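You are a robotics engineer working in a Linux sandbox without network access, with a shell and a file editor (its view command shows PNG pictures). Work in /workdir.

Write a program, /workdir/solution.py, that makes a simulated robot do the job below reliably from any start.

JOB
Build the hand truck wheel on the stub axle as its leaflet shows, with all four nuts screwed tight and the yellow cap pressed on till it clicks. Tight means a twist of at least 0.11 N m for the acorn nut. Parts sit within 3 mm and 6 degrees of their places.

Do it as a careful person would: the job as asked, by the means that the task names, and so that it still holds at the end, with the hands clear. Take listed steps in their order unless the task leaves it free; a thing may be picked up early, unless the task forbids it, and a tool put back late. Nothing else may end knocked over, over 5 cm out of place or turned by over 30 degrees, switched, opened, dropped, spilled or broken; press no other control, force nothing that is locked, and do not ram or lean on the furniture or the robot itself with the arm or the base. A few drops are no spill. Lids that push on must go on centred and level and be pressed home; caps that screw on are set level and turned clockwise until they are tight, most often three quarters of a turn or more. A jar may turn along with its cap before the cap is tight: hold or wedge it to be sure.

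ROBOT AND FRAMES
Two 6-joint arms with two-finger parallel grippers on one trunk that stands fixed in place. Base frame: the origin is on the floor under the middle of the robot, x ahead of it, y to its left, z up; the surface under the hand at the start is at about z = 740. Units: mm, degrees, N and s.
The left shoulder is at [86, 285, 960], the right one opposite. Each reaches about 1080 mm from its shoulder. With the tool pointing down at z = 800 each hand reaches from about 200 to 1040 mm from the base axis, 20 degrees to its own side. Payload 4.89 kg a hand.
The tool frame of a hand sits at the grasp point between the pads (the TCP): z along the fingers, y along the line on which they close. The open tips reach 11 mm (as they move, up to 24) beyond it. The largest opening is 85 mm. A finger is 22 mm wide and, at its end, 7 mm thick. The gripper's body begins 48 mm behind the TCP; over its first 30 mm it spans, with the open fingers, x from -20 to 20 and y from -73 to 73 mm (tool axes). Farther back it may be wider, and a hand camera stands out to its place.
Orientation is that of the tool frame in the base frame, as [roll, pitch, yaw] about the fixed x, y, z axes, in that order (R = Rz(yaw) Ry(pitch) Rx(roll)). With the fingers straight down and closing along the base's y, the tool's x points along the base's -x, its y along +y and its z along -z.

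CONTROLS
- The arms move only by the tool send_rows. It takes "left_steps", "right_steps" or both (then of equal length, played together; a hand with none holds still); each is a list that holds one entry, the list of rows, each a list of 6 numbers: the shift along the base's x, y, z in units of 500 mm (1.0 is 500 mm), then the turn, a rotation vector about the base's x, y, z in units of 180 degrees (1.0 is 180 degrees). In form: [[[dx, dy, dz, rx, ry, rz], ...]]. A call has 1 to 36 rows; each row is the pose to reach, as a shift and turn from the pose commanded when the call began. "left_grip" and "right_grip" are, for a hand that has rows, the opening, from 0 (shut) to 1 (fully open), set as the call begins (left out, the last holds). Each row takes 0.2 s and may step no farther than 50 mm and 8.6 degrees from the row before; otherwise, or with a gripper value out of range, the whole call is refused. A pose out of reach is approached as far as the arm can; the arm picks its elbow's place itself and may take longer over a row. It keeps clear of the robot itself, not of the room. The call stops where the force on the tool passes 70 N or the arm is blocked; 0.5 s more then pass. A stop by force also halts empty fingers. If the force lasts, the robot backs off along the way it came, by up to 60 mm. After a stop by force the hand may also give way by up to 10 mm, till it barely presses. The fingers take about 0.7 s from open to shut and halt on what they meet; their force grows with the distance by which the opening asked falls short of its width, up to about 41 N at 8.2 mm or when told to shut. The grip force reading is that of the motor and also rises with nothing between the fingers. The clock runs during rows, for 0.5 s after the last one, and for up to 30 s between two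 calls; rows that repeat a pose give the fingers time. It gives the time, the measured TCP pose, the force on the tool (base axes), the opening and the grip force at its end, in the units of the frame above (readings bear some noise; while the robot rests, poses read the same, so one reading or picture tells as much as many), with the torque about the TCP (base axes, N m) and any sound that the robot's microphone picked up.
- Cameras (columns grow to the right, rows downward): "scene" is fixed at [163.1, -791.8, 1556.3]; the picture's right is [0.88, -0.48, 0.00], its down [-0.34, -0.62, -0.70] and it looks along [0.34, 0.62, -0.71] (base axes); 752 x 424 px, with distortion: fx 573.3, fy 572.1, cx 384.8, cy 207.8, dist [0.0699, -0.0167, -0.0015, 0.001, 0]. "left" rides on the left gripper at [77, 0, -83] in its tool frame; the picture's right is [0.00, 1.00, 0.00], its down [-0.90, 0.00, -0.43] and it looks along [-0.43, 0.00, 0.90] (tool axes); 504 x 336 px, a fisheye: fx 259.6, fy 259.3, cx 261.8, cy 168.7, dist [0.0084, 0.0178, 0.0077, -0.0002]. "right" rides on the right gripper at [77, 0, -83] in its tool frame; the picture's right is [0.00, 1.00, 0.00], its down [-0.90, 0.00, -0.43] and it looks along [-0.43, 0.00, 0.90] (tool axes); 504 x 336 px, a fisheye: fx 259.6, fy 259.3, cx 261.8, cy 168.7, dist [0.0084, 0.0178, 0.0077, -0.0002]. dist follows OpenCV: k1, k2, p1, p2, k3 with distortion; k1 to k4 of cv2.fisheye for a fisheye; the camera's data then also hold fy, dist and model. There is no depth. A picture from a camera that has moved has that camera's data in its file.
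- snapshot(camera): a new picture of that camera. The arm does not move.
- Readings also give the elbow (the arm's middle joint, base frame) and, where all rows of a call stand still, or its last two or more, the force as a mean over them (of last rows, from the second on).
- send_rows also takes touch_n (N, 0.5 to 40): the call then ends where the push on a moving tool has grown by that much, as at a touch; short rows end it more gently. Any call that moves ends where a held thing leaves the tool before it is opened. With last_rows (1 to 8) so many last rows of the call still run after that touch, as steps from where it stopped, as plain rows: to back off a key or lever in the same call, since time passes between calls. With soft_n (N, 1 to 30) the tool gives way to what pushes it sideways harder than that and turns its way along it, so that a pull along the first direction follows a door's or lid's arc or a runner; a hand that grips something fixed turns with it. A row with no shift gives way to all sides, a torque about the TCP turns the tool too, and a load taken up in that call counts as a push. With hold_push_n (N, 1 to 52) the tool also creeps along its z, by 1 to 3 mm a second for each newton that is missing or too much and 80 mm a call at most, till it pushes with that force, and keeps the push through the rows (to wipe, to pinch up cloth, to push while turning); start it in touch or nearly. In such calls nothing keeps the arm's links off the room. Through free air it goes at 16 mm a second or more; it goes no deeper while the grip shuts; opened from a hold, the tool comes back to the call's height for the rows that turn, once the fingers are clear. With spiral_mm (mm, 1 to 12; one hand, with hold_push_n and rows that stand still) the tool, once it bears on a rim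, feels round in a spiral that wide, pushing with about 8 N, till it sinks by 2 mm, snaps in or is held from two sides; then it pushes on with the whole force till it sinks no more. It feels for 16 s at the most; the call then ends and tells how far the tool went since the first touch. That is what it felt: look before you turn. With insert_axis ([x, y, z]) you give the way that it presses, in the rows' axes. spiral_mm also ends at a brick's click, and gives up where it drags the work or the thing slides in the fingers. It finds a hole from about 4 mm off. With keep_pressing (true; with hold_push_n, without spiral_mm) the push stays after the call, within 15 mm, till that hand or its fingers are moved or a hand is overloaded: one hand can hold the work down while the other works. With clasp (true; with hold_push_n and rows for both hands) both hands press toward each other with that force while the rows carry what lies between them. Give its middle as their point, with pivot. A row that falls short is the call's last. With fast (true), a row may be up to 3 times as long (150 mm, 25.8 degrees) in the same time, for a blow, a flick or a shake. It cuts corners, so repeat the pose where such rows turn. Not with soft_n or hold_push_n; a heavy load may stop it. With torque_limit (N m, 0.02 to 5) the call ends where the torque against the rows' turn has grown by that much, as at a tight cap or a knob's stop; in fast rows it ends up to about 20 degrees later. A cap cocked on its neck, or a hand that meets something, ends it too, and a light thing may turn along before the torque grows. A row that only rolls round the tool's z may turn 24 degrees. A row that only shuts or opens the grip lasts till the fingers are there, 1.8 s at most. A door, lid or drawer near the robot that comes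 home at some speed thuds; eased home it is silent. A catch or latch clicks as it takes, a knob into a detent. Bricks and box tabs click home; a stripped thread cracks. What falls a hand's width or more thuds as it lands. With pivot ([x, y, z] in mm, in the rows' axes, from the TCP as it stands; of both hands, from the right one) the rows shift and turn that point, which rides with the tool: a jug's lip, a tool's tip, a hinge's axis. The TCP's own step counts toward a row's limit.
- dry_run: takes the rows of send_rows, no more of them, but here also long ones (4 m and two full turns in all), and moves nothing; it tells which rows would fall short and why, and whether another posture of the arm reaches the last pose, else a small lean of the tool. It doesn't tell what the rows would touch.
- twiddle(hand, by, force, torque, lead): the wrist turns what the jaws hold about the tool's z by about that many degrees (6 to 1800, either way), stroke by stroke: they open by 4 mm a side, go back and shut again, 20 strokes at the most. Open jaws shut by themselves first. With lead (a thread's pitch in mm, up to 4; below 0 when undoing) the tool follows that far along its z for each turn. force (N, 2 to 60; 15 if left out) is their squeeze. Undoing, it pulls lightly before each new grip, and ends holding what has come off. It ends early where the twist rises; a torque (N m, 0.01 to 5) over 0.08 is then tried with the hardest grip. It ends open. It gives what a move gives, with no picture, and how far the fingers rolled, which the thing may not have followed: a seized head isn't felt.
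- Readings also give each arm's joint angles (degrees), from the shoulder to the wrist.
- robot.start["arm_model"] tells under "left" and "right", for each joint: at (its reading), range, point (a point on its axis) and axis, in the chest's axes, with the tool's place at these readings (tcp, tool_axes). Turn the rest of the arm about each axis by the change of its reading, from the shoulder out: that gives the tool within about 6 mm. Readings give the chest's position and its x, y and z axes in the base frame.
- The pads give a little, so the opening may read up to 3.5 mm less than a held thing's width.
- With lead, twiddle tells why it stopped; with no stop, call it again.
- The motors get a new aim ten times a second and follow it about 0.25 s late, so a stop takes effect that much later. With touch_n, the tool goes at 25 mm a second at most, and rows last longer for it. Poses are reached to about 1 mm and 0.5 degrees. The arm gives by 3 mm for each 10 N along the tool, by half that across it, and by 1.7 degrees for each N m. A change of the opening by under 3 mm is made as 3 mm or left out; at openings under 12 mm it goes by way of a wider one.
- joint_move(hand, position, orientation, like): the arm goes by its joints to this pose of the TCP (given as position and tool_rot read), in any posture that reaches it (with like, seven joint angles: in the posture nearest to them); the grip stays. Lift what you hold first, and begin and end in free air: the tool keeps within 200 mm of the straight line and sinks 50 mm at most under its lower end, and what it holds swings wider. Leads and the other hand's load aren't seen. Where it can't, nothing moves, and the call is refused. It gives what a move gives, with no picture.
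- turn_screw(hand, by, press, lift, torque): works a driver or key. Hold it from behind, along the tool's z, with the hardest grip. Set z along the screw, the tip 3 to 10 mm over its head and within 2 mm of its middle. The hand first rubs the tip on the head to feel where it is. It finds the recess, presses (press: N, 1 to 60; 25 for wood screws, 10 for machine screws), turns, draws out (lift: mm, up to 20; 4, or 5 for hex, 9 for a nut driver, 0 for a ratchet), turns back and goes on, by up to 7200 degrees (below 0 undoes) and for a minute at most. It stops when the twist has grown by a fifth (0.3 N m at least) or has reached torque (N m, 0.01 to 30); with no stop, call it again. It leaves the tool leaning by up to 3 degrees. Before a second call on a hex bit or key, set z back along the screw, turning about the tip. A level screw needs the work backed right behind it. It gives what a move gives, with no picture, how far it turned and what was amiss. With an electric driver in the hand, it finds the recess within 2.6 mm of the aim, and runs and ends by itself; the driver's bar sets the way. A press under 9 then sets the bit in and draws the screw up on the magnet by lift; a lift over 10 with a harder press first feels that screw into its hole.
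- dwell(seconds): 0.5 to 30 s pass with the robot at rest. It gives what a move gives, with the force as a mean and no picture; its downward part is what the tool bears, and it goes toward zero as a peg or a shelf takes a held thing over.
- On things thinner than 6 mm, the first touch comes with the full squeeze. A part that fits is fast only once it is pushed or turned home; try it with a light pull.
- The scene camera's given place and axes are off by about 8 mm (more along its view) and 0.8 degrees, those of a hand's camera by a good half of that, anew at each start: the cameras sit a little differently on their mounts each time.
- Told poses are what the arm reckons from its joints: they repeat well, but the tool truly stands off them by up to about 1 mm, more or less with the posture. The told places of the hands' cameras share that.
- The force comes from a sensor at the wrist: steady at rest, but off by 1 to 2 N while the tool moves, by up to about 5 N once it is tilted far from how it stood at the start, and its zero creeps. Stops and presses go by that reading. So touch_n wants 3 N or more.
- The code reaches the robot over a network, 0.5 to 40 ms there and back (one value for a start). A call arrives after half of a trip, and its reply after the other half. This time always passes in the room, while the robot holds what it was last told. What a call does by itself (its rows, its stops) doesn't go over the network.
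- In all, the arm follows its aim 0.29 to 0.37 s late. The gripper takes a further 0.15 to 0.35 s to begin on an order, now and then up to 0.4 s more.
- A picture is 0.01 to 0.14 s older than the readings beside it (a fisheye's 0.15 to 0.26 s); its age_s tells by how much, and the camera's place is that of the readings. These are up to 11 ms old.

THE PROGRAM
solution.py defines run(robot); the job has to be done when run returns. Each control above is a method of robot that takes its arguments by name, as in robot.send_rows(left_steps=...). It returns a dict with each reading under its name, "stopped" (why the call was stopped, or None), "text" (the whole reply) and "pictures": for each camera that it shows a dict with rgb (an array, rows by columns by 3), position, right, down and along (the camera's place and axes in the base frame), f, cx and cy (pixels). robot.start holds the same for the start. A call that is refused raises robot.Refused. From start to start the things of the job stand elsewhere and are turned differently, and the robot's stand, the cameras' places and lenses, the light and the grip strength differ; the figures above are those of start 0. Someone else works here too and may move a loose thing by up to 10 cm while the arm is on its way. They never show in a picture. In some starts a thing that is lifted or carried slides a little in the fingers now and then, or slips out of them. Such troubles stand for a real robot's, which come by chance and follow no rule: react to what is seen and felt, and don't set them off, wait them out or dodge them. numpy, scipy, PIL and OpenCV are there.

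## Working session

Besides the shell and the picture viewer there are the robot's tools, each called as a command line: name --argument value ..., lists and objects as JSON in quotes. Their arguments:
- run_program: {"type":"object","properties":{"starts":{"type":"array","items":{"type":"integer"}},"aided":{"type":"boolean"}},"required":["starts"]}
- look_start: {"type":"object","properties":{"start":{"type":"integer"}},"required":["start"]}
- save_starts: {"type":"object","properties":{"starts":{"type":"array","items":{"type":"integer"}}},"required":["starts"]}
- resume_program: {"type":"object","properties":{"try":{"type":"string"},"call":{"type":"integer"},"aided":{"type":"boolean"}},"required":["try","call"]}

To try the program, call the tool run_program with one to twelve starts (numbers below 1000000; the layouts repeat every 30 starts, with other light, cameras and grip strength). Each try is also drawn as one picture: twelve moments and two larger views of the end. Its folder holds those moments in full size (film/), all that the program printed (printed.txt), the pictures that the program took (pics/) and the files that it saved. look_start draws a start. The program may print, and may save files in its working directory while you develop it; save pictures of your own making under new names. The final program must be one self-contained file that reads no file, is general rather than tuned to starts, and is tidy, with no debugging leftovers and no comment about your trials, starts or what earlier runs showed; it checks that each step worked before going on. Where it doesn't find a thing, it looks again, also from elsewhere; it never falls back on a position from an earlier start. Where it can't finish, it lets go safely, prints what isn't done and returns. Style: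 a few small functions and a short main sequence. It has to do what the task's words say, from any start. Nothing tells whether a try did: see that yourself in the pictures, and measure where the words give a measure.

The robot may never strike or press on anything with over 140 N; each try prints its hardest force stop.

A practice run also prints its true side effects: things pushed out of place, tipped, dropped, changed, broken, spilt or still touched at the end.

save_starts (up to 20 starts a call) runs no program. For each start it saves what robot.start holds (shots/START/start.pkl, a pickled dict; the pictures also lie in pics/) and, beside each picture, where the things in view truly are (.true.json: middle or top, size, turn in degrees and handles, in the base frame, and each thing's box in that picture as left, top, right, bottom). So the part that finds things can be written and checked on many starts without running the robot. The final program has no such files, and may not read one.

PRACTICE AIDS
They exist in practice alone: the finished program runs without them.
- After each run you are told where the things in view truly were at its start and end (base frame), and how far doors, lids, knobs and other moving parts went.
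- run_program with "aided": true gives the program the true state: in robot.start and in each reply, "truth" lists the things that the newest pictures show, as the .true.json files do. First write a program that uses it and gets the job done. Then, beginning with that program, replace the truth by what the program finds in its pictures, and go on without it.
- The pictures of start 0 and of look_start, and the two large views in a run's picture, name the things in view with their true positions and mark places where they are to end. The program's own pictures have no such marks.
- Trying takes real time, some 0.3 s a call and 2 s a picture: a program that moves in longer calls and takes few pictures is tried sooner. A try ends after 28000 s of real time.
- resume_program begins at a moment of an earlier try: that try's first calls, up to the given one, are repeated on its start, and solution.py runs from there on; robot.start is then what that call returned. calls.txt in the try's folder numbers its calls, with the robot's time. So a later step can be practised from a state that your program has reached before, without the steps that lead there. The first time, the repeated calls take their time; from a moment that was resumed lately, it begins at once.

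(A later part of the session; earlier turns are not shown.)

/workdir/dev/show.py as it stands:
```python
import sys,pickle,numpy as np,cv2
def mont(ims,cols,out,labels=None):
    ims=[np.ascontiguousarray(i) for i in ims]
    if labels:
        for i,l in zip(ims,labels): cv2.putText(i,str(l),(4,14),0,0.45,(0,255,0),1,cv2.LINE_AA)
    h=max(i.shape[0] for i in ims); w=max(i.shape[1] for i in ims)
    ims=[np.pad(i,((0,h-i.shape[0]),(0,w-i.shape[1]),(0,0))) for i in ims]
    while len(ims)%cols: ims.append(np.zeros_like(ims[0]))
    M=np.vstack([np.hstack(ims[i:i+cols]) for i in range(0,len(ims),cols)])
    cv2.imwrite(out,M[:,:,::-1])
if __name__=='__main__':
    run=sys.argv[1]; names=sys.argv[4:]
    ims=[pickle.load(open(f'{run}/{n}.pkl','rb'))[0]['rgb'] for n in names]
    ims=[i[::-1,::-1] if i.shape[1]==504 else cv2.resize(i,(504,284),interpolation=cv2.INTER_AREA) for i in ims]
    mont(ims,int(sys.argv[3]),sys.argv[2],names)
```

```bash
cd /workdir; cat src/d_table.py src/e_arm.py
```

```text
# ---------------------------------------------------------------- what stands on the table

def apart(a, b):
    return np.hypot(*np.subtract(a[:2], b[:2]))


@dataclass(eq=False)
class Thing:
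    kind: str
    at: np.ndarray
    strength: float = 1.    # how clearly it showed
    pose: tuple = None      # known after a close look

    def overlaps(self, other):
        part, distance = PARTS[self.kind], apart(self.at, other.at)
        return abs(distance - part.wall) < part.radius - part.wall + PARTS[other.kind].radius * .6


def posts_of(kind, at, top):
    """A part as upright posts (x, y, radius, top)."""
    part, (x, y, _) = PARTS[kind], at
    if part.wall:
        return [(x + dx, y + dy, 27, top) for dx, dy in arc(0, 0, part.wall, part.wall, range(0, 360, 15))]
    return [(x, y, max(part.radius, 12) + 1, top)]


def corners_of(post):
    x, y, radius, top = post
    return np.array([(x + dx, y + dy, z) for dx, dy in arc(0, 0, radius, radius, range(0, 360, 30))
                     for z in np.linspace(TABLE, top, 3)])


class Table:
    """The axle's foot, the wheel built so far, the loose things and the other obstacles."""
    REACH = np.array([370., 540.])

    def __init__(self, axle):
        self.axle, self.wheel, self.wheel_yaw = axle, axle, 0.
        self.turned = 0.    # how far the nut in work has been screwed on
        self.things, self.mounted, self.leaflet, self.rests = [], [], [], []

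    def stud(self, index):
        return self.wheel + turn(Z, self.wheel_yaw) @ STUDS[index]

    def site(self, step):
        if step.stud is not None:
            return self.stud(step.stud) + step.seat * Z
        return (self.wheel if step.kind in ('tire', 'rim') else self.axle) + step.seat * Z

    def find_wheel(self, view, hidden=None):
        """Measures by all but a hidden stud how the wheel, which spins freely, stands; False if it can't."""
        def match(bodies, yaw, spans):
            return fit([view], bodies, self.site(HUB), turn(Z, yaw), errors((.6, .6, 0), (0, 0, 3)), spans)

        nuts = [step.stud for step in self.mounted if step.stud is not None]
        bare = [stud for i, stud in enumerate(PARTS['hub'].bodies[1:]) if i not in (*nuts, hidden)]
        bodies = bare + [SCREWED_NUTS[i] for i in nuts]
        foot, R, _, sharpness = max((match(bodies, self.wheel_yaw + change, (6, 3, 2)) for change in range(-40, 41, 5)),
                                    key=lambda result: result[3])
        if sharpness < 1.1:
            return False
        if bare:
            foot, R, *_ = match(bare, heading(R[:, 0]), (4, 3, 2))
        self.wheel, self.wheel_yaw = foot - HUB.seat * Z, heading(R[:, 0])
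        return True

    def find_leaflet(self, view):
        plan = Plan([view], self.axle + 300 * X, (170, 380))
        paper = plan.largest(plan.colours[..., GREY] > .6, 10)
        if len(paper) < 3000:
            raise Trouble('the leaflet is not in sight')
        ends = [paper[(paper[:, 0] + side * .4 * paper[:, 1]).argmin()] for side in (1, -1)]
        along = unit(ends[1] - ends[0])
        self.leaflet = [(*(foot + np.cross(along, Z) * depth)[:2], 14, TABLE + min(2 * depth + 10, 270))
                        for foot in np.linspace(ends[0] + 12 * along, ends[1] - 12 * along, 22)
                        for depth in range(12, 190, 22)]

    def is_false_nut(self, thing):
        """Whether what looks like a loose nut is the axle, a bolt, a stud or a nut on a stud."""
        tops = [self.axle + AXLE_HEIGHT * Z, *(self.axle + bolt + 14 * Z for bolt in BOLTS)]
        tops += [self.stud(index) + 92 * Z for index in range(4) if HUB in self.mounted]
        return thing.kind == 'nut' and any(apart(thing.at, top) < 9.5 and thing.at[2] < top[2] + 6 for top in tops)

    def fixed_posts(self):
        x, y, _ = self.axle
        posts = [(x, y, 8, TABLE + AXLE_HEIGHT), *self.leaflet]
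        posts += [(x + dx, y + dy, 13, TABLE + 8) for dx in range(-40, 41, 20) for dy in range(-60, 61, 20)]
        for step in self.mounted:
            top = TABLE + step.seat + PARTS[step.kind].height
            if step.kind == 'hub':
                posts += [(x, y, 63, top - 18), (x, y, 24, top - 7), *((*self.stud(i)[:2], 7, top) for i in range(4))]
            elif step.kind != 'rim':
                posts += posts_of(step.kind, self.site(step), top)
        return posts

    def loose_posts(self, sizes=(False, True), without=None):
        return [post for t in self.things if PARTS[t.kind].large in sizes and t is not without
                for post in posts_of(t.kind, t.at, TABLE + (54 if PARTS[t.kind].large else 24))]

    def posts(self, without=None):
        """All obstacles, or all but one thing and what it lies on."""
        posts = self.fixed_posts() + self.loose_posts(without=without) + self.rests
        return np.array([post for post in posts if not (without and apart(post, without.at) < post[2] > 20)])

    def floor(self):
        """The height that clears any loose thing, wherever it may have been put."""
        return TABLE + (68 if self.loose_posts([True]) else 40)

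    def add(self, thing):
        """Lists the thing in place of others of its size that were thought to be there."""
        part = PARTS[thing.kind]
        self.things = [thing] + [other for other in self.things if PARTS[other.kind].large != part.large
                                 or apart(other.at, thing.at) > part.radius * .6 + 10]

    def note(self, views, middle, reach, large):
        """Replaces the large or the small things round middle by those that the views show."""
        middle = np.array([*middle[:2], TABLE + 11])
        hiding = self.fixed_posts() + ([] if large else self.loose_posts([True]))
        plan = Plan(views, middle, reach + (130 if large else 30), [corners_of(post) for post in hiding])

        def covered(point):
            cell = np.round((point - plan.points[0, 0])[:2] / plan.CELL).astype(int)
            return (np.all(abs(point - middle)[:2] < reach) and (large or plan.seen[tuple(cell)])
                    and np.all(abs(point - self.axle)[:2] < self.REACH))

        self.things = [t for t in self.things if PARTS[t.kind].large != large or not covered(t.at)]
        found = [Thing(kind, point, strength) for kind, part in PARTS.items() if part.large == large
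                 for strength, point in plan.spots(part) if covered(point)]
        for thing in sorted(found, key=lambda t: -t.strength):
            if not any(other.overlaps(thing) for other in self.things if PARTS[other.kind].large >= large):
                self.things.append(thing)

    def free_spots(self, part, near):
        """Points of the table with room round the part and off the wheel's place, the nearest first."""
        grid = [self.axle + (dx, dy, 0) for dx in range(-210, 261, 25) for dy in range(-450, 451, 25)]
        posts = self.posts()
        return sorted((spot for spot in grid if apart(spot, self.axle) > WHEEL_ROOM + 10 + part.radius
                       and (np.hypot(*(posts[:, :2] - spot[:2]).T) - posts[:, 2]).min() > part.radius + 30),
                      key=lambda spot: apart(spot, near))


# ---------------------------------------------------------------- the arms

@dataclass
class Hold:
    """A part's width and pose in the hand."""
    kind: str
    width: float
    foot: np.ndarray
    R: np.ndarray
    next_grip: tuple = (0, 0)   # yaw and lean of the grip that follows if it is put down
    excess: float = 2.5         # by how much the fingers may halt early

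    def tool_pose(self, foot, R):
        tool = R @ self.R.T
        return foot - tool @ self.foot, tool


def gaps(spheres, posts):
    """How far each sphere (x, y, z, radius) is beside and how far over each post."""
    beside = cdist(spheres[:, :2], posts[:, :2]) - posts[:, 2]
    return beside - spheres[:, 3:], spheres[:, 2:3] - spheres[:, 3:] - posts[:, 3]


def clearance(spheres, others):
    return (cdist(spheres[:, :3], others[:, :3]) - spheres[:, 3:] - others[:, 3]).min()


def hand_spheres(at, tool, gap, hold=None):
    """The fingers, the palm, the camera and what is held as rows of (x, y, z, radius)."""
    slices = finger_slices(gap)
    corners = np.vstack([*slices, *(slices[1:] + slices[:-1]) / 2])
    points = [corners * scale for scale in product((1, 0), (1, -1), (1,))]
    if hold:
        part = PARTS[hold.kind]
        shell = [(x, y, z) for r in (part.radius, part.radius / 2) for z in (0, part.height)
                 for x, y in arc(0, 0, r, r, range(0, 360, 20))]
        points.append(shell @ hold.R.T + hold.foot)
    local = np.vstack([np.pad(np.vstack(points), [(0, 0), (0, 1)]),
                       (80, 0, -100, 32), *((0, 0, z, 42) for z in (-105, -145, -185))])
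    return np.column_stack([local[:, :3] @ tool.T + at, local[:, 3]])


class Arm:
    """One arm; at and tool are the pose that it was last told to take."""
    ROLL, UPPER_ARM, FOREARM = 168, 425, 392

    def __init__(self, robot, side):
        self.robot, self.side, self.sign = robot, side, 1 if side == 'right' else -1
        self.base = np.array([60., -420. * self.sign, 960.])
        self.rest = np.array([450., -520. * self.sign, 1100.])
        self.other = self.spheres(self.rest, down(), 85) * [1, -1, 1, 1]
        self.reply, self.mount, self.hold, self.heard = robot.start, np.zeros(6), None, ''
        self.at, self.tool = self.measured()

    def read(self, name):
        return np.array(self.reply[f'{self.side}_{name}'], float)

    def measured(self):
        return self.read('position'), Rotation.from_euler('xyz', self.read('tool_rot'), degrees=True).as_matrix()

    def wrist(self, at, z):
        """The three wrist joints' places, the last one first, for a tool that points along z."""
        last = at - 242 * z
        slant = np.degrees(np.arcsin(min(1, 134 / apart(last, self.base))))
        side = turn(Z, heading(last - self.base) - self.sign * slant) @ Y
        middle = last - 100 * unit(np.cross(z, side))
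        return last, middle, middle - self.sign * 134 * side

    def roll(self, at, tool):
        """The last joint's angle."""
        last, middle, _ = self.wrist(at, tool[:, 2])
        return -heading((middle - last) @ tool)

    def limbs(self, at, tool):
        """Spheres along the upper arm, the forearm and the wrist."""
        last, middle, first = self.wrist(at, tool[:, 2])
        length, ahead = np.linalg.norm(first - self.base), unit(first - self.base)
        along = min((length ** 2 + self.UPPER_ARM ** 2 - self.FOREARM ** 2) / (2 * length), self.UPPER_ARM)
        elbow = self.base + along * ahead + (self.UPPER_ARM ** 2 - along ** 2) ** .5 * unit(Z - ahead[2] * ahead)
        points = [*np.linspace(self.base, elbow, 7) + middle - first, *np.linspace(elbow, first, 8), middle, last]
        return np.column_stack([points, [80, *[65] * 7, *[50] * 6, 65, 65, 65]])

    def spheres(self, at, tool, gap, hold=None):
        return np.vstack([hand_spheres(at, tool, gap, hold), self.limbs(at, tool)])

    def reaches(self, at, tool, rise=80):
        """Whether the arm can take this pose, rise from it and open the hand without meeting the robot."""
        stretch = self.wrist(at, tool[:, 2])[2] - self.base
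        if (np.linalg.norm(stretch) < 180 or np.linalg.norm(stretch + rise * Z * (stretch[2] > -40)) > 802
                or abs(self.roll(at, tool)) > self.ROLL):
            return False
        hand, limbs = hand_spheres(at, tool, 85), self.limbs(at, tool)
        return clearance(hand, limbs[:-2]) > 10 and clearance(np.vstack([hand, limbs]), self.other) > 25

    def rows(self, poses):
        """The poses as rows, whose turns go on past half a circle."""
        rows, last = [], np.zeros(3)
        for at, tool in poses:
            spin = turn_between(self.tool, tool)
            last = min(spin, spin - 360 * unit(spin), key=lambda way: np.linalg.norm(way - last))
            rows.append([*((at - self.at) / 500), *(last / 180)])
        return {f'{self.side}_steps': [rows]}

    def play(self, poses, step=45., twist=8.3, grip=None, **options):
        """Goes through the poses in rows of at most step and twist; False if it was stopped."""
        rows, (at, tool) = [], (self.at, self.tool)
        for next_at, next_tool in poses:
            spin = turn_between(tool, next_tool)
            count = int(max(np.linalg.norm(next_at - at) / step, np.linalg.norm(spin) / twist) - .001) + 1
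            rows += [(at + (next_at - at) * t, turn(spin, t) @ tool) for t in np.arange(1, count + 1) / count]
            at, tool = next_at, next_tool
        if grip is not None:
            options[f'{self.side}_grip'] = grip / 85
        for first in range(0, len(rows), 36):
            batch = rows[first:first + 36]
            self.reply = self.robot.send_rows(**self.rows(batch), **options)
            self.heard += str(self.reply.get('heard') or '')
            short = self.reply['stopped'] or 'out of reach' in self.reply['text']
            if 'touch_n' in options and 'changed by' in (self.reply['stopped'] or ''):
                self.at = np.array([*self.at[:2], self.read('position')[2]])
            else:
                self.at, self.tool = self.measured() if short or 'hold_push_n' in options else batch[-1]
            self.check_hold()
            if short:
                return False
        return True

    def check_hold(self):
        if self.hold and ('left the tool' in (self.reply['stopped'] or '')
                          or self.read('finger_gap') < self.hold.width * .7):
            lost, self.hold = Thing(self.hold.kind, self.at + self.tool @ self.hold.foot), None
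            raise Dropped(f'the {lost.kind} slipped out of the fingers', lost)

    def move(self, poses, **options):
        """Plays poses in free air."""
        if not self.play(poses, **options):
            raise Trouble(f'the {self.side} arm did not get through')
        at, tool = self.measured()
        self.at, self.tool = (self.at + at) / 2, turn(turn_between(self.tool, tool), .5) @ self.tool

    def way(self, corner, at, tool, count):
        """Poses by way of a corner to a pose, such that the last joint keeps within its range."""
        stops, poses = np.array([self.at, corner, at]), []
        gone = np.cumsum([0, *np.linalg.norm(np.diff(stops, axis=0), axis=1) + 1e-6])
        rolls = np.linspace(self.roll(self.at, self.tool), self.roll(at, tool), count)
        for t, roll in zip(np.linspace(0, 1, count), rolls):
            point = np.array([np.interp(t * gone[-1], gone, values) for values in stops.T])
            z = unit(self.tool[:, 2] * (1 - t) + tool[:, 2] * t)
            last, middle, _ = self.wrist(point, z)
            x = turn(z, roll) @ unit(middle - last)
            poses.append((point, np.column_stack([x, np.cross(z, x), z])))
        return poses

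    def route(self, corner, at, tool, gap, posts, floor, step, twist):
        """That way, raised over the floor and the posts, and what it costs."""
        rough = self.way(corner, at, tool, 9)
        rows = max(max(np.linalg.norm(q - p) / step, np.linalg.norm(turn_between(R, S)) / twist)
                   for (p, R), (q, S) in zip(rough, rough[1:]))
        way, heights = self.way(corner, at, tool, int(rows * 8.4) + 2), []
        room = [np.maximum(*gaps(self.spheres(*pose, gap, self.hold), posts)).min(0) for pose in (way[0], way[-1])]
        margin = np.where(posts[:, 3] > TABLE + AXLE_HEIGHT, np.minimum(np.minimum(*room) - 4, 25), 25)
        for point, R in way:
            spheres = self.spheres(point, R, gap, self.hold)
            beside, over = gaps(spheres, posts)
            heights.append(point[2] + max((15 - over[beside < margin]).max(initial=0),
                                          floor - (spheres[:, 2] - spheres[:, 3]).min()))
        poses = [(np.array([*point[:2], max(heights[max(i - 1, 0):i + 2])]), R) for i, (point, R) in enumerate(way)]
        length = np.linalg.norm(np.diff([self.at, *(point for point, _ in poses), at], axis=0), axis=1).sum()
        return length + 1000 * sum(not self.reaches(*pose, rise=0) for pose in poses), poses

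    def travel(self, at, tool, posts=np.zeros((0, 4)), floor=TABLE, grip=None, hover=0):
        """Goes up, across and down to hover over a pose, straight or round a corner on the robot's side."""
        pace = dict(step=35, twist=8.3) if self.hold else dict(step=50, twist=20)
        near, far = sorted([self.at, over := at + hover * Z], key=lambda point: point[0])
        gap = max(self.read('finger_gap'), grip or 0)
        _, poses = min((self.route(corner, over, tool, gap, posts, floor, **pace)
                        for corner in (near, np.array([near[0], *far[1:]]))), key=lambda route: route[0])
        trial = [*poses[::len(poses) // 32 + 1], poses[-1], (at, tool)]
        if 'every row is in reach' not in self.robot.dry_run(**self.rows(trial))['text']:
            raise Unreachable(f'the {self.side} arm cannot get there')
        if grip is not None and poses[0][0][2] > self.at[2] + 5:
            self.move(poses[:1])
        self.move([poses[0], *poses, poses[-1], (over, tool)], grip=grip, fast=not self.hold, **pace)

    def spin(self, degrees, twist=23.5, **options):
        """Rolls the hand; clockwise, seen from behind it, counts as more."""
        angles = np.linspace(0, degrees, int(abs(degrees) / twist) + 2)[1:]
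        return self.play([(self.at, self.tool @ turn(Z, angle)) for angle in angles], twist=24, **options)

    def grip(self, opening):
        self.play([(self.at, self.tool)], grip=opening)
        return self.read('finger_gap')

    def lower(self, depth, touch, careful=()):
        """Goes down until a touch, gently near the careful depths and the end; returns how far it got."""
        start, levels = self.at, [0.]
        while levels[-1] < depth:
            gently = any(abs(levels[-1] + 3 - level) < 6 for level in (*careful, depth))
            levels.append(min(levels[-1] + (2 if gently else 5), depth))
        self.play([(start - level * Z, self.tool) for level in levels[1:] or levels], touch_n=touch)
        return start[2] - self.read('position')[2]

    def look(self):
        picture = self.robot.snapshot(camera=self.side)['pictures'][self.side]
        return View(picture, self.mount, *self.measured(), self.read('finger_gap'))
```

```bash
cd /workdir; cat src/f_cell.py src/g_job.py
```

```text
# ---------------------------------------------------------------- finding and fetching parts

def grip_at(kind, foot, frame, lean, height, floor=TABLE - .5, spin=None):
    """(tool point, tool, hold) for fingers that close along the frame's y and lean from its z, the
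    low corner of their tips at a height over the foot and not under the floor. With a spin, the
    frame is that far from the way that the part's foot points as it lies."""
    part, tool = PARTS[kind], frame @ down(0, lean)
    width = part.height if spin in (90, 270) else part.width
    slack = (kind != 'washer') * np.array([np.clip(lean / 6, -5, 5), 0, 11 * abs(np.sin(np.radians(lean)))])
    tip = foot + frame @ (slack + [0, part.wall, height])
    tip[2] = max(tip[2], floor + 11 * abs(tool[2, 0]))
    at = tip - tool[:, 2] * tip_reach(width)
    hold = Hold(kind, width, (foot - at) @ tool, tool.T @ frame)
    if spin is not None:
        hold.next_grip, hold.excess = (-spin, 25), 5.5
    return at, tool, hold


def grips(kind, foot, R):
    """Ways to grip a part as (detour, tool point, tool, hold); no detour means straight along its axis."""
    part, floor = PARTS[kind], lowest(PARTS[kind], foot, R)
    if tilt(R) < 60:
        spins = range(0, 360, 90 if part.studs else 60 if kind == 'nut' else 15)
        if tilt(R) > 8 and not part.studs:
            spins = heading(R[2]), heading(R[2]) + 180
        for spin, lean in product(spins, (0, -15, 15, -30, 30, -45)):
            height = min(part.tips, 1.5) if lean and not part.large else part.tips
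            yield abs(lean) / 2, *grip_at(kind, foot, R @ turn(Z, spin), lean, height)
    elif tilt(R) < 120:
        top = foot + R[:, 2] * part.height
        for (end, frame), lean in product([(foot, R), (top, R @ turn(X, 180))][:1 + part.two_sided], (-65, -55)):
            yield 1, *grip_at(kind, end, frame @ turn(Z, heading(frame[2])), lean, 2.5, floor + 1.5)
        # Where it cannot be stood up from here, it is first laid down elsewhere.
        under = np.array([*(foot + top)[:2] / 2, floor])
        for spin, lean in product((0, 90, 180, 270), (0, -15, 15, -30, 30)):
            frame = turn(Z, heading(foot - top) + spin)
            yield 60 + spin % 180 / 3, *grip_at(kind, under, frame, lean, 1.5, spin=spin)
    elif not part.large:
        # What is upside down is first laid on its side.
        for frame in (turn(Z, yaw) @ turn(Y, -90) for yaw in range(0, 360, 30)):
            side = foot + R[:, 2] * part.height / 2 - frame[:, 2] * part.radius
            yield 1, *grip_at(kind, side, frame, -65, 2.5, floor + 1.5, spin=0)


def cheapest(options):
    """The options whose first item, the cost, is finite, the cheapest first."""
    return sorted((option for option in options if option[0] < np.inf), key=lambda option: option[0])


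class Cell:
    """The two arms at the table; one works while the other rests."""

    def __init__(self, robot):
        self.arms = self.right, self.left = Arm(robot, 'right'), Arm(robot, 'left')
        self.busy, self.table, self.lost = self.right, None, None
        self.setbacks, self.random = 0, np.random.default_rng(0)

    def go(self, arm, at, tool, grip=None, hover=0):
        around = (self.table.posts(), self.table.floor()) if self.table else ()
        for other in self.arms:
            if other is not arm and np.linalg.norm(other.at - other.rest) > 20:
                other.travel(other.rest, down(), *around)
        self.busy = arm
        arm.travel(at, tool, *around, grip=grip, hover=hover)

    def effort(self, arm, at, tool, gap, posts, least_room=-8):
        """What speaks against a pose. After setbacks chance has a say, so that other poses get tried."""
        if not arm.reaches(at, tool):
            return np.inf
        spheres = arm.spheres(at, tool, gap)
        room, over_table = np.maximum(*gaps(spheres, posts)).min(), spheres[:, 2] - spheres[:, 3] - TABLE
        if room < least_room or np.any(over_table < np.where(spheres[:, 3], 8, -2)):
            return np.inf
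        return (180 - tilt(tool) + 5 * max(15 - room, 0) + 15 * (arm is not self.busy)
                + abs(arm.roll(at, tool) - arm.roll(arm.at, arm.tool)) / 20
                + self.random.uniform(0, 10 * min(self.setbacks, 4)))

    def find_stand(self):
        for at in ([540, -130, 1060], [620, -330, 1060], [620, 100, 1060]):
            self.go(self.right, np.array(at, float), down(), 85)
            plan = Plan([self.right.look()], np.array([650, at[1], TABLE + 8]), (250, 330))
            plate = cv2.blur(plan.colours[..., BLUE], (int(140 / plan.CELL) + 1, int(100 / plan.CELL) + 1))
            if plate.max() > .6:
                return plan.points[plate > plate.max() - .02].mean(0) - 8 * Z
        raise Trouble('the stub axle is not in sight')

    def calibrate(self, arm, doubt):
        """Fits the stand and the camera's mount to views from all round; returns the axle's foot."""
        aim, views, poses = self.table.axle + 8 * Z, [], []
        for yaw in range(-160, 180, 60):
            tools = [down(yaw, lean) for lean in (0, 20, -20)]
            options = [(aim - tool @ [-30, 0, 142], tool) for tool in tools]
            poses += cheapest((self.effort(arm, *pose, 85, self.table.posts()), *pose) for pose in options)[:1]
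        for _, at, tool in sorted(poses, key=lambda pose: arm.roll(*pose[1:])):
            with suppress(Unreachable):
                self.go(arm, at, tool, 85)
                views.append(arm.look())
        arm.mount[:] = 0
        freedom = np.diag([doubt, doubt, 0, 0, 0, 1, 4, 4, 4, .5, .5, .5])
        foot, _, _, sharpness = fit(views, STAND, self.table.axle, np.eye(3), freedom, (20, 12, 8, 5, 3, 3, 2, 2))
        if sharpness < 1.35:
            raise Trouble('the stub axle does not show clearly')
        return foot

    def overview(self):
        views = []
        for (arm, dy), (dx, lean) in product([(self.left, 330), (self.right, -330), (self.right, 0)], [(-72, -12), (90, 10)]):
            shift = self.random.uniform(-40, 40) * (self.setbacks > 0)
            with suppress(Unreachable):
                self.go(arm, self.table.axle + [dx, dy + shift, 300], down(shift / 2, lean), 85)
                views.append(arm.look())
        return views

    def list_things(self, views):
        for large in (True, False):
            self.table.note(views, self.table.axle, self.table.REACH, large)

    def survey(self):
        """Finds the axle, the leaflet and the parts."""
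        table = self.table = Table(self.find_stand())
        views = self.overview()
        table.find_leaflet(views[-1])
        table.axle = table.wheel = self.calibrate(self.right, 6)
        self.calibrate(self.left, .5)
        table.find_leaflet(views[-1])
        self.list_things(views)
        table.rests = [(*thing.at[:2], 25, TABLE + 14) for thing in table.things if thing.kind == 'washer']
        return True

    def look_at(self, point, distance):
        """Two views of the point, a quarter turn apart."""
        options, posts = [], self.table.posts()
        for arm, yaw, lean, away, quarter in product(self.arms, range(0, 360, 45), (0, -20, 20, -40, 40),
                                                     (distance, distance + 50), (90, -90)):
            tool = down(yaw, lean)
            at, other = point - away * tool[:, 2], tool @ turn(Z, quarter)
            if arm.reaches(at, tool) and abs(arm.roll(at, tool) + quarter) < arm.ROLL:
                cost = self.effort(arm, at, tool, 85, posts) + self.effort(arm, at, other, 85, posts)
                options.append((cost + 40 * (arm is self.left) + away, arm, at, tool, quarter))
        for _, arm, at, tool, quarter in cheapest(options)[:30]:
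            with suppress(Unreachable):
                self.go(arm, at, tool, 85)
                first = arm.look()
                arm.spin(quarter)
                return [first, arm.look()]
        raise Trouble('there is no room to look at a part')

    def examine(self, thing, kind):
        """Looks closely at a listed thing and its neighbours; returns it if it is of this kind or a twin."""
        part = PARTS[kind]
        views = self.look_at(thing.at, 62 + .9 * part.radius)
        self.table.things.remove(thing)
        if part.large:
            self.table.note(views, thing.at, 160, True)
        self.table.note(views, thing.at, 120, False)
        if result := recognise(views, kind, thing.at):
            kind, foot, R = result
            found = Thing(kind, foot + R[:, 2] * PARTS[kind].height / 2, pose=(foot, R))
            if not self.table.is_false_nut(found):
                self.table.add(found)
                return found

    def look_for_lost(self):
        """Lists what may be the dropped part, on the table or on top of something."""
        lost, self.lost, part = self.lost, None, PARTS[self.lost.kind]
        views = self.look_at(np.array([*lost.at[:2], TABLE + 40]), 150)
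        self.table.note(views, lost.at, 200, part.large)
        known = [thing.at for thing in self.table.things if thing.kind in twins(lost.kind)]
        spots = [Thing(lost.kind, point, strength)
                 for strength, point in spots_in_depth(views, part, lost.at, 130, TABLE + 90)]
        self.table.things += [spot for spot in spots if not self.table.is_false_nut(spot)
                              and all(apart(spot.at, at) > 20 for at in known)][:3]

    def doubt(self, thing, kind):
        """What speaks against looking at the thing for this kind; other colours count after setbacks only."""
        if thing.kind in twins(kind):
            return apart(thing.at, self.busy.at) / 2000 + .3 * (thing.kind != kind) - min(thing.strength, .5)
        alike = PARTS[thing.kind].large == PARTS[kind].large
        return self.random.uniform(1, 2) - thing.strength if alike and self.setbacks > 1 else np.inf

    def find(self, kind):
        """A loose part of this kind, with its pose."""
        if self.lost:
            self.look_for_lost()
        tried = [self.table.site(step) + PARTS[step.kind].height / 2 * Z for step in self.table.mounted
                 if step.kind in twins(kind)]
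        for _ in range(8):
            likely = cheapest((self.doubt(thing, kind), thing) for thing in self.table.things
                              if all(np.linalg.norm(thing.at - at) > 20 for at in tried))
            if not likely:
                break
            tried.append(likely[0][1].at)
            found = self.examine(likely[0][1], kind)
            if found and found.kind == kind:
                return found
        self.list_things(self.overview())
        if self.setbacks % 2:
            self.lost = Thing(kind, self.table.axle + [60, 0, 0] @ turn(Z, self.random.uniform(0, 360)))
        raise Trouble(f'no {kind} found')

    def places(self, arm, hold, near):
        """Tool poses that set the held part on a free spot where the right hand gets at it well."""
        part, posts = PARTS[hold.kind], self.table.posts()
        spots = [spot for spot in self.table.free_spots(part, near) if 380 < apart(spot, self.right.base) < 840]
        for first in range(0, len(spots), 12):
            options = []
            for spot, yaw in product(spots[first:first + 12], range(0, 360, 30)):
                at, tool = hold.tool_pose(spot, turn(Z, yaw))
                if (cost := self.effort(arm, at + 5 * Z, tool, hold.width + 14, posts, 8)) < np.inf:
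                    again = grip_at(hold.kind, spot, turn(Z, yaw + hold.next_grip[0]), hold.next_grip[1], max(part.tips, 2))
                    cost += self.effort(self.right, *again[:2], part.width + 40, posts)
                    options.append((cost + apart(spot, near) / 10, at, tool))
            yield from (option[1:] for option in cheapest(options)[:4])

    def take(self, thing, aside=False):
        """Picks the thing up. True if the right hand now holds it ready to be mounted; otherwise it
        has been stood upright on a free spot."""
        part, posts, options = PARTS[thing.kind], self.table.posts(without=thing), []
        thing.strength = 0.
        for arm, (detour, at, tool, hold), spare in product(self.arms, grips(thing.kind, *thing.pose), (19, 11)):
            ready, opening = arm is self.right and not detour and not aside, hold.width + spare + 6 * bool(part.wall)
            cost = self.effort(arm, at, tool, opening, posts) + 50 * (not ready) + detour - spare
            options.append((cost, arm, at, tool, hold, opening, ready))
        for _, arm, at, tool, hold, opening, ready in cheapest(options)[:30]:
            if ready or next(self.places(arm, hold, thing.at), None):
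                with suppress(Unreachable):
                    self.go(arm, at, tool, opening, hover=25)
                    break
        else:
            raise Trouble(f'there is no way to grip the {thing.kind}')
        if arm.lower(25, 6) < 21:
            raise Trouble(f'the fingers met something over the {thing.kind}')
        if not -4 < arm.grip(0) - hold.width < hold.excess:
            arm.grip(opening)
            raise Trouble(f'the fingers missed the {thing.kind}')
        hold.foot[2] += (at - arm.read('position')) @ tool[:, 2]
        arm.hold = hold
        self.table.things.remove(thing)
        if not ready:
            self.put_down(arm)
        return ready

    def put_down(self, arm):
        for at, tool in self.places(arm, arm.hold, arm.at):
            with suppress(Unreachable):
                self.go(arm, at, tool, hover=14)
                return self.let_go(arm, 16)
        raise Trouble(f'there is no room for the {arm.hold.kind}')

    def let_go(self, arm, depth):
        """Lowers what the hand holds until it rests, and opens the fingers."""
        arm.lower(depth, 4)
        hold, arm.hold, part = arm.hold, None, PARTS[arm.hold.kind]
        arm.grip(hold.width + 14)
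        self.table.add(Thing(hold.kind, arm.at + arm.tool @ (hold.foot + hold.R[:, 2] * part.height / 2)))

    def recover(self, trouble):
        """Empties the hand after a setback."""
        print(trouble.args[0])
        self.setbacks, arm = self.setbacks + 1, self.busy
        if isinstance(trouble, Dropped):
            self.lost = trouble.args[1]
            arm.grip(PARTS[self.lost.kind].width + 10)
        try:
            if arm.hold and self.setbacks % 4:
                self.put_down(arm)
            elif arm.hold:
                self.let_go(arm, 170)
        except Trouble as further:
            self.recover(further)

    def persist(self, action, *arguments, attempts=14):
        """Repeats the action until it reports success; False if it never does."""
        self.setbacks = 0
        for _ in range(attempts):
            try:
                if action(*arguments):
                    return True
            except Trouble as trouble:
                self.recover(trouble)
        return False


# ---------------------------------------------------------------- building the wheel

def make_room(cell):
    """Moves off one small part that the wheel would hide; True once none is left."""
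    if cell.lost:
        cell.look_for_lost()
    for thing in cell.table.things:
        if thing.kind in ('nut', 'washer', 'cap') and 50 < apart(thing.at, cell.table.axle) < WHEEL_ROOM:
            if (found := cell.examine(thing, thing.kind)) and found.kind != 'sleeve':
                cell.take(found, aside=True)
            return False
    return True


def aim(cell, step):
    """Holds the part over its site, checks in a picture how it sits in the fingers and lines it up."""
    arm, table, hold = cell.right, cell.table, cell.right.hold

    def pose(quarter):
        over = np.array([*table.site(step)[:2], TABLE + AXLE_HEIGHT + 15])
        return hold.tool_pose(over, turn(Z, table.wheel_yaw + quarter))

    quarter = min((0, 90, 180, 270), key=lambda q: cell.effort(arm, *pose(q), hold.width, table.posts()))
    cell.go(arm, *pose(quarter))
    view, (at, tool) = arm.look(), arm.measured()
    doubt = errors((1, .3, 1), (.5, 2, 3 * PARTS[step.kind].studs), tool)
    foot, R, *_ = fit([view], PARTS[step.kind].bodies, at + tool @ hold.foot, tool @ hold.R, doubt)
    hold.foot, hold.R = (foot - at) @ tool, tool.T @ R
    if step.stud is not None and not table.find_wheel(view):
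        raise Trouble('the studs do not show clearly')
    arm.move([pose(quarter)])


def slip_on(arm, step):
    """Lowers the held part onto the axle or stud as far as it or the fingers go."""
    hold, arm.heard = arm.hold, ''
    goal = max(step.seat + step.drive, step.ledge - hold.foot[2] + tip_reach(hold.width))

    def height():
        at, tool = arm.measured()
        return (at + tool @ hold.foot)[2] - TABLE

    arm.lower(height() - goal + (4 if step.drive else 1.5), 7, [height() - step.entry])
    if height() > goal + 3:
        arm.play([(arm.at, arm.tool)], hold_push_n=10, spiral_mm=4)
    if height() > goal + 3 or step.kind == 'nut' and height() < goal - 3:
        raise Trouble(f'the {step.kind} does not go on')


def press_home(arm):
    arm.lower(9, 19)
    if 'snap' not in arm.heard and 'click' not in arm.heard:
        raise Trouble('the cap did not click')


def tighten(arm, idle):
    """Nudges the nut on until the twist over idle is enough, then eases off; False if it isn't seated."""
    def twist():
        return arm.read('wrist_torque')[2] - idle

    for nudge in range(14):
        if twist() > TIGHT:
            for _ in range(4):
                if twist() > .08:
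                    arm.spin(-2.5)
            return True
        if nudge > 3 and twist() < .04 or arm.roll(arm.at, arm.tool) > arm.ROLL + 3:
            break
        arm.spin(2.5)
    return False


def screw_down(arm, table, step):
    """Turns the nut in the fingers clockwise, stroke by stroke, until it is down and tight."""
    at, thread = table.site(step) + (11.5 + tip_reach(13)) * Z, step.drive / PITCH * 360
    while table.turned < 2 * thread:
        arm.grip(21)
        arm.move([(at, arm.tool)])
        arm.spin(-60 * ((arm.roll(arm.at, arm.tool) + arm.ROLL) // 60))
        idle, start = arm.read('wrist_torque')[2], arm.roll(arm.at, arm.tool)
        if abs(arm.grip(0) - PARTS['nut'].width) > 3:
            raise Trouble('the nut is not between the fingers')
        stroke = 60 * ((arm.ROLL - start) // 60)
        quick = np.clip(thread - 300 - table.turned, 0, stroke)
        free = ((not quick or arm.spin(quick, torque_limit=.08))
                and (quick == stroke or arm.spin(stroke - quick, 6, torque_limit=.06)))
        tight = not free and tighten(arm, idle)
        table.turned += arm.roll(arm.at, arm.tool) - start
        if tight and table.turned < thread - 300:
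            raise Trouble('the nut binds before it is down')
        if tight:
            return
    raise Trouble('the nut does not get tight')


def straighten(arm, table):
    """Turns the wheel, by the nut in the fingers, so that it stands as in the leaflet."""
    back, table.wheel_yaw = turn(Z, -table.wheel_yaw), 0.
    arm.play([(table.wheel + back @ (arm.at - table.wheel), back @ arm.tool)] * 2, twist=2)


def is_on(cell, step, colour=0.):
    """Looks whether the part is on its site, with at least this much of its colour showing."""
    arm, table, part = cell.right, cell.table, PARTS[step.kind]
    height = max(TABLE + step.seat + part.height + 45 + .7 * part.radius, TABLE + AXLE_HEIGHT + 30)
    yaw = table.wheel_yaw + 90 * round(heading(-arm.tool[:, 0]) / 90)
    cell.go(arm, np.array([*table.site(step)[:2], height]), down(yaw), 85)
    view = arm.look()
    if HUB in table.mounted:
        table.find_wheel(view, step.stud)
    site, doubt = table.site(step), errors((.7, .7, 2 + step.drive / 3), (1.5, 1.5, 4 * part.studs))
    foot, R, _, sharpness = fit([view], part.bodies, site, turn(Z, table.wheel_yaw), doubt)
    return (sharpness > .9 and view.colour_share(part, foot, R) >= colour
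            and apart(foot, site) < 4 and -6 < foot[2] - site[2] < 6 + step.drive and tilt(R) < 7)


def has_fallen_on(cell, step):
    """Whether a part that was lost is on its site; if it has yet to be driven home, it is gripped there."""
    arm, table, part = cell.right, cell.table, PARTS[step.kind]
    if not cell.lost or apart(cell.lost.at, table.site(step)) > 25 or not is_on(cell, step, part.shows):
        return False
    if not step.drive:
        return True
    foot = table.site(step) + step.drive * Z
    poses = [grip_at(step.kind, foot, turn(Z, table.wheel_yaw + yaw), 0, part.tips)[:2] for yaw in (0, 90, 180, 270)]
    cell.go(arm, *min(poses, key=lambda pose: abs(arm.roll(*pose))), part.width + 12, hover=25)
    if arm.lower(25, 6) > 21 and abs(arm.grip(0) - part.width) < 2.5:
        return True
    arm.grip(part.width + 12)
    return False


def mount(cell, step):
    """One attempt at a step; True if the part is on."""
    arm, table = cell.right, cell.table
    if not has_fallen_on(cell, step):
        if not cell.take(cell.find(step.kind)):
            return False
        table.turned = 0.
        aim(cell, step)
        slip_on(arm, step)
    arm.hold, cell.lost = None, Thing(step.kind, table.site(step))
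    try:
        if step.kind == 'cap':
            press_home(arm)
        elif step.kind == 'nut':
            screw_down(arm, table, step)
            straighten(arm, table)
    finally:
        arm.grip(PARTS[step.kind].width + 9)
    if not step.drive and not is_on(cell, step):
        raise Trouble(f'the {step.kind} is not in its place')
    table.mounted.append(step)
    cell.lost = None
    return True


def withdraw(cell):
    for arm in cell.arms:
        cell.persist(lambda: cell.go(arm, arm.rest, down()) or True, attempts=2)


def run(robot):
    cell, steps = Cell(robot), list(STEPS)
    if cell.persist(cell.survey, attempts=3):
        while steps:
            if steps[0].kind in ('hub', 'tire'):
                cell.persist(make_room, cell)
            if not cell.persist(mount, cell, steps[0]):
                break
            steps.pop(0)
    withdraw(cell)
    print('Not done: ' + ', '.join(step.kind for step in steps) if steps else 'The wheel is built.')
```

```bash
cd /workdir; ls dev; cat dev/lib.py dev/x_drop.py dev/t_aim.py dev/lg.sh dev/ed.py
```

```text
base.py
build.py
cal1.py
collect_close.py
collect_survey.py
crop.py
ed.py
footer.py
geo.py
geo2.py
layouts.py
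lg.sh
lib.py
meas.py
mont.py
motion.py
show.py
slips.py
stat.py
sv.py
t_aim.py
t_b.py
t_cal.py
t_col.py
t_fit.py
t_mask.py
t_meas.py
t_nut.py
t_on.py
t_plan.py
t_shape.py
t_sv.py
t_w.py
undist.py
x_drop.py
x_dry.py
x_flip.py
import glob,pickle,sys,time,re,os
for _f in sorted(glob.glob('/workdir/src/[a-y]_*.py')): exec(compile(open(_f).read(),_f,'exec'))
sys.path.insert(0,'/workdir/dev')
from show import mont
np.set_printoptions(suppress=True,precision=2,linewidth=200)
def ld(f): return pickle.load(open(f,'rb'))
def overlay(v,bodies,foot,R,size=300,half=None):
    eye,_=v.camera(); P,_=contour(bodies,(eye-foot)@R); q=v.pixels(P@R.T+foot)
    c=(q.min(0)+q.max(0))/2; h=half or np.abs(q-c).max()*1.3; k=size/2/h
    A=np.array([[k,0,size/2-k*c[0]],[0,k,size/2-k*c[1]]])
    im=cv2.warpAffine(v.picture['rgb'],A,(size,size),flags=cv2.INTER_CUBIC)
    for w in q: cv2.circle(im,tuple(int(round(a)) for a in A@[*w,1]),1 if size>250 else 0,(0,255,0),-1)
    return im[::-1,::-1]
CAL=ld('/workdir/out/cal.pkl')
KIND={'collar':'collar','washer':'washer','bearing':'bearing','hub':'hub','sleeve':'sleeve','tire':'tire','plate':'rim','nut':'nut','cap':'cap'}
def truth_pose(t):
    k=KIND[t['name'].split()[-1]]; c=np.array(t['centre'],float)
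    if t['tilt']<10: R=turn(Z,t['yaw'])
    elif k=='nut': R=turn(Z,t['yaw']+90)@turn(Y,-90)
    else: R=turn(Y,-t['tilt'])
    return c-R[:,2]*t['size'][2]/2,R
def pairs(kinds=None):
    for f in sorted(glob.glob('/workdir/runs/013_start*/*_a.pkl')):
        run='runs/'+f.split('/')[-2]; tag=f.split('/')[-1][:-6]; k=KIND[re.sub(r'\d','',tag)]
        if kinds and k not in kinds: continue
        m=CAL[run,'left' if k=='nut' else 'right'].copy()
        (pa,ra),(pb,rb)=ld(f),ld(f[:-5]+'b.pkl')
        c=np.array(pb['position'])+150*np.array(pb['along'])
        ts=[t for t in rb['truth'] if KIND.get(t['name'].split()[-1])==k]
        t=min(ts,key=lambda t:np.linalg.norm(t['centre']-c))
        yield run,tag,k,[V(pa,m),V(pb,m)],t

CAMAX=Rotation.from_matrix(np.array([[0,1,0],[-.9,0,-.43],[-.43,0,.9]]).T).as_matrix()
def toolpose(p):
    A=np.column_stack([p[a] for a in ('right','down','along')]); R=Rotation.from_matrix(A@CAMAX.T).as_matrix()
    return np.array(p['position'])-R@[77,0,-83],R
def V(p,m,gap=85): return View(p,m,*toolpose(p),gap)
SHAPES={k:p.bodies for k,p in PARTS.items()}; SHAPES['stand']=STAND
from PIL import Image
def looks(run):
    Ls=ld(f'/workdir/runs/{run}/looks.pkl'); fs=sorted((f for f in glob.glob(f'/workdir/runs/{run}/pics/*.png') if not os.path.basename(f).startswith('000')),key=lambda f:int(os.path.basename(f).split('_')[0]))
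    if len(fs)!=len(Ls): print('pics',len(fs),'looks',len(Ls))
    for L,f in zip(Ls,fs): L['file']=f
    return Ls
def view_of(run, L, mount=None):
    p=dict(L['picture']); p['rgb']=np.array(Image.open(L['file']).convert('RGB'))
    v=View(p,(L['mount'] if mount is None else mount).copy(),*L['pose'],L['gap']); v.n=L['n']; return v
def mounts(run): 
    s=ld(f'/workdir/runs/{run}/states.pkl'); s=s[min(s)]; return dict(right=s['arms'][0][0],left=s['arms'][1][0]),s


# dev only: lets go of a carried part on the way
_rng, _move, _dropped = None, Arm.move, {}
RATE = .4
def move(arm, poses, **o):
    global _rng
    if _rng is None: _rng = np.random.default_rng(int(abs(arm.robot.start['pictures']['scene']['rgb'].sum())) + Spy.n)
    caller = sys._getframe(1).f_code.co_name
    if not (arm.hold and caller == 'travel' and len(poses) > 4 and _dropped.get(arm.hold.kind, 0) < (4 if arm.hold.kind == 'nut' else 1) and _rng.random() < RATE):
        return _move(arm, poses, **o)
    k = int(_rng.integers(2, len(poses))); kind = arm.hold.kind; _dropped[kind] = _dropped.get(kind, 0) + 1
    _move(arm, poses[:k], **o)
    hold, arm.hold = arm.hold, None
    _move(arm, poses[k:k + 3], **{**o, 'grip': hold.width + 12})
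    lost = Thing(kind, arm.at + arm.tool @ hold.foot)
    arm.robot.robot.dwell(seconds=1); Spy.n += 1
    r = arm.robot.robot.snapshot(camera='scene'); Spy.n += 1; Spy.looks.append(dict(n=Spy.n, who=['scene'], side='scene'))
    say('DROP', kind, lost.at, [(t['centre'], t['tilt']) for t in r['truth'] if KIND.get(t['name'].split()[-1]) == kind])
    raise Dropped(f'DROP {kind} at {lost.at.round()}', lost)
Arm.move = move
exec(open('/workdir/dev/lib.py').read())
import multiprocessing as mp
def cases(run):
    Ls={L['n']:L for L in looks(run) if 'aim' in L['who']}
    for line in open(f'runs/{run}/log.txt'):
        m=re.match(r' FIT (?:aim|in_hand) #(\d+) moved \[(.*?)\] turned \[(.*?)\] len.* sharp (\S+) (\w+) c\[(.*?)\] tilt (\S+) yaw (\S+) dir (\S+) \| err \[(.*?)\] true tilt (\d+)',line)
        if m and int(m[1]) in Ls:
            f=lambda i:np.array(m[i].split(),float); k=m[5]; c=f(6); tl,yaw,dr=float(m[7]),float(m[8]),float(m[9])
            R=turn(np.cross(Z,-turn(Z,dr)@X),tl)@turn(Z,yaw); foot=c-R[:,2]*PARTS[k].height/2
            yield Ls[int(m[1])],k,foot-f(2),turn(-f(3))@R,c-f(10),int(m[11]),f(10),tl
def work(run):
    out=[]
    for L,k,foot0,R0,true,ttilt,err,tl in cases(run):
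        v=view_of(run,L); at,tool=L['pose']; part=PARTS[k]
        foot,R,sh=NEW(v,part,foot0,R0,tool)
        c=foot+R[:,2]*part.height/2; c0=foot0+R0[:,2]*part.height/2
        out.append((run,L['n'],k,(true-c0),ttilt,err,tl,c-true,tilt(R),sh,L['gap']))
    return out
def NEW(v,part,foot,R,tool):
    doubt=errors((1.5,.3,2),(1.5 if part.wall else .5,3,3*part.studs),tool)
    rs=[fit([v],part.bodies,foot+tool[:,2]*s,R,doubt) for s in np.arange(0,min(part.height-part.tips,13),3)]
    best=max(range(len(rs)),key=lambda i:rs[i][3]-.03*i); return rs[best][0],rs[best][1],rs[best][3]
if __name__=='__main__':
    rows=sum(mp.Pool(2).map(work,sys.argv[1:]),[]); pickle.dump(rows,open('out/aim.pkl','wb'))
    print(len(rows))
    for r in rows:
        if abs(r[3][2])>2.6 or abs(r[7]).max()>2.6 or abs(r[8]-r[4])>3 or r[4]>3: print(r[0][4:],r[1],r[2],'slid',r[3].round(),'tilt',r[4],'| old',r[5].round(),round(r[6]),'| new',r[7].round(),round(r[8]),f'{r[9]:.2f} gap',r[10])
#!/bin/bash
# lg.sh RUN FROM_T TO_T
awk -v a=$2 -v b=$3 '{ if (match($0,/^  [0-9]+ t[0-9]+/)) { split($0,f," "); t=substr(f[2],2)+0 } if (t>=a && t<=b) print }' runs/$1/log.txt | sed 's/stopped in row/row/; s/(right hand): //; s/the force on the tool changed by as much as/TOUCH/; s/the torque grew by the amount asked.*/TORQUE/; s/np.float64//g; s/array//g' | grep -v SPIRAL | cut -c1-${4:-190}
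def edit(path, pairs):
    path='/workdir/'+path; s=open(path).read()
    for a,b in pairs:
        assert s.count(a)==1,(path,a,s.count(a))
        s=s.replace(a,b)
    open(path,'w').write(s)
def between(path,a,b,new):
    path='/workdir/'+path; s=open(path).read(); assert s.count(a)==1,(a,s.count(a)); i=s.index(a); j=s.index(b,i+1) if b else len(s)
    open(path,'w').write(s[:i]+new+s[j:])
```

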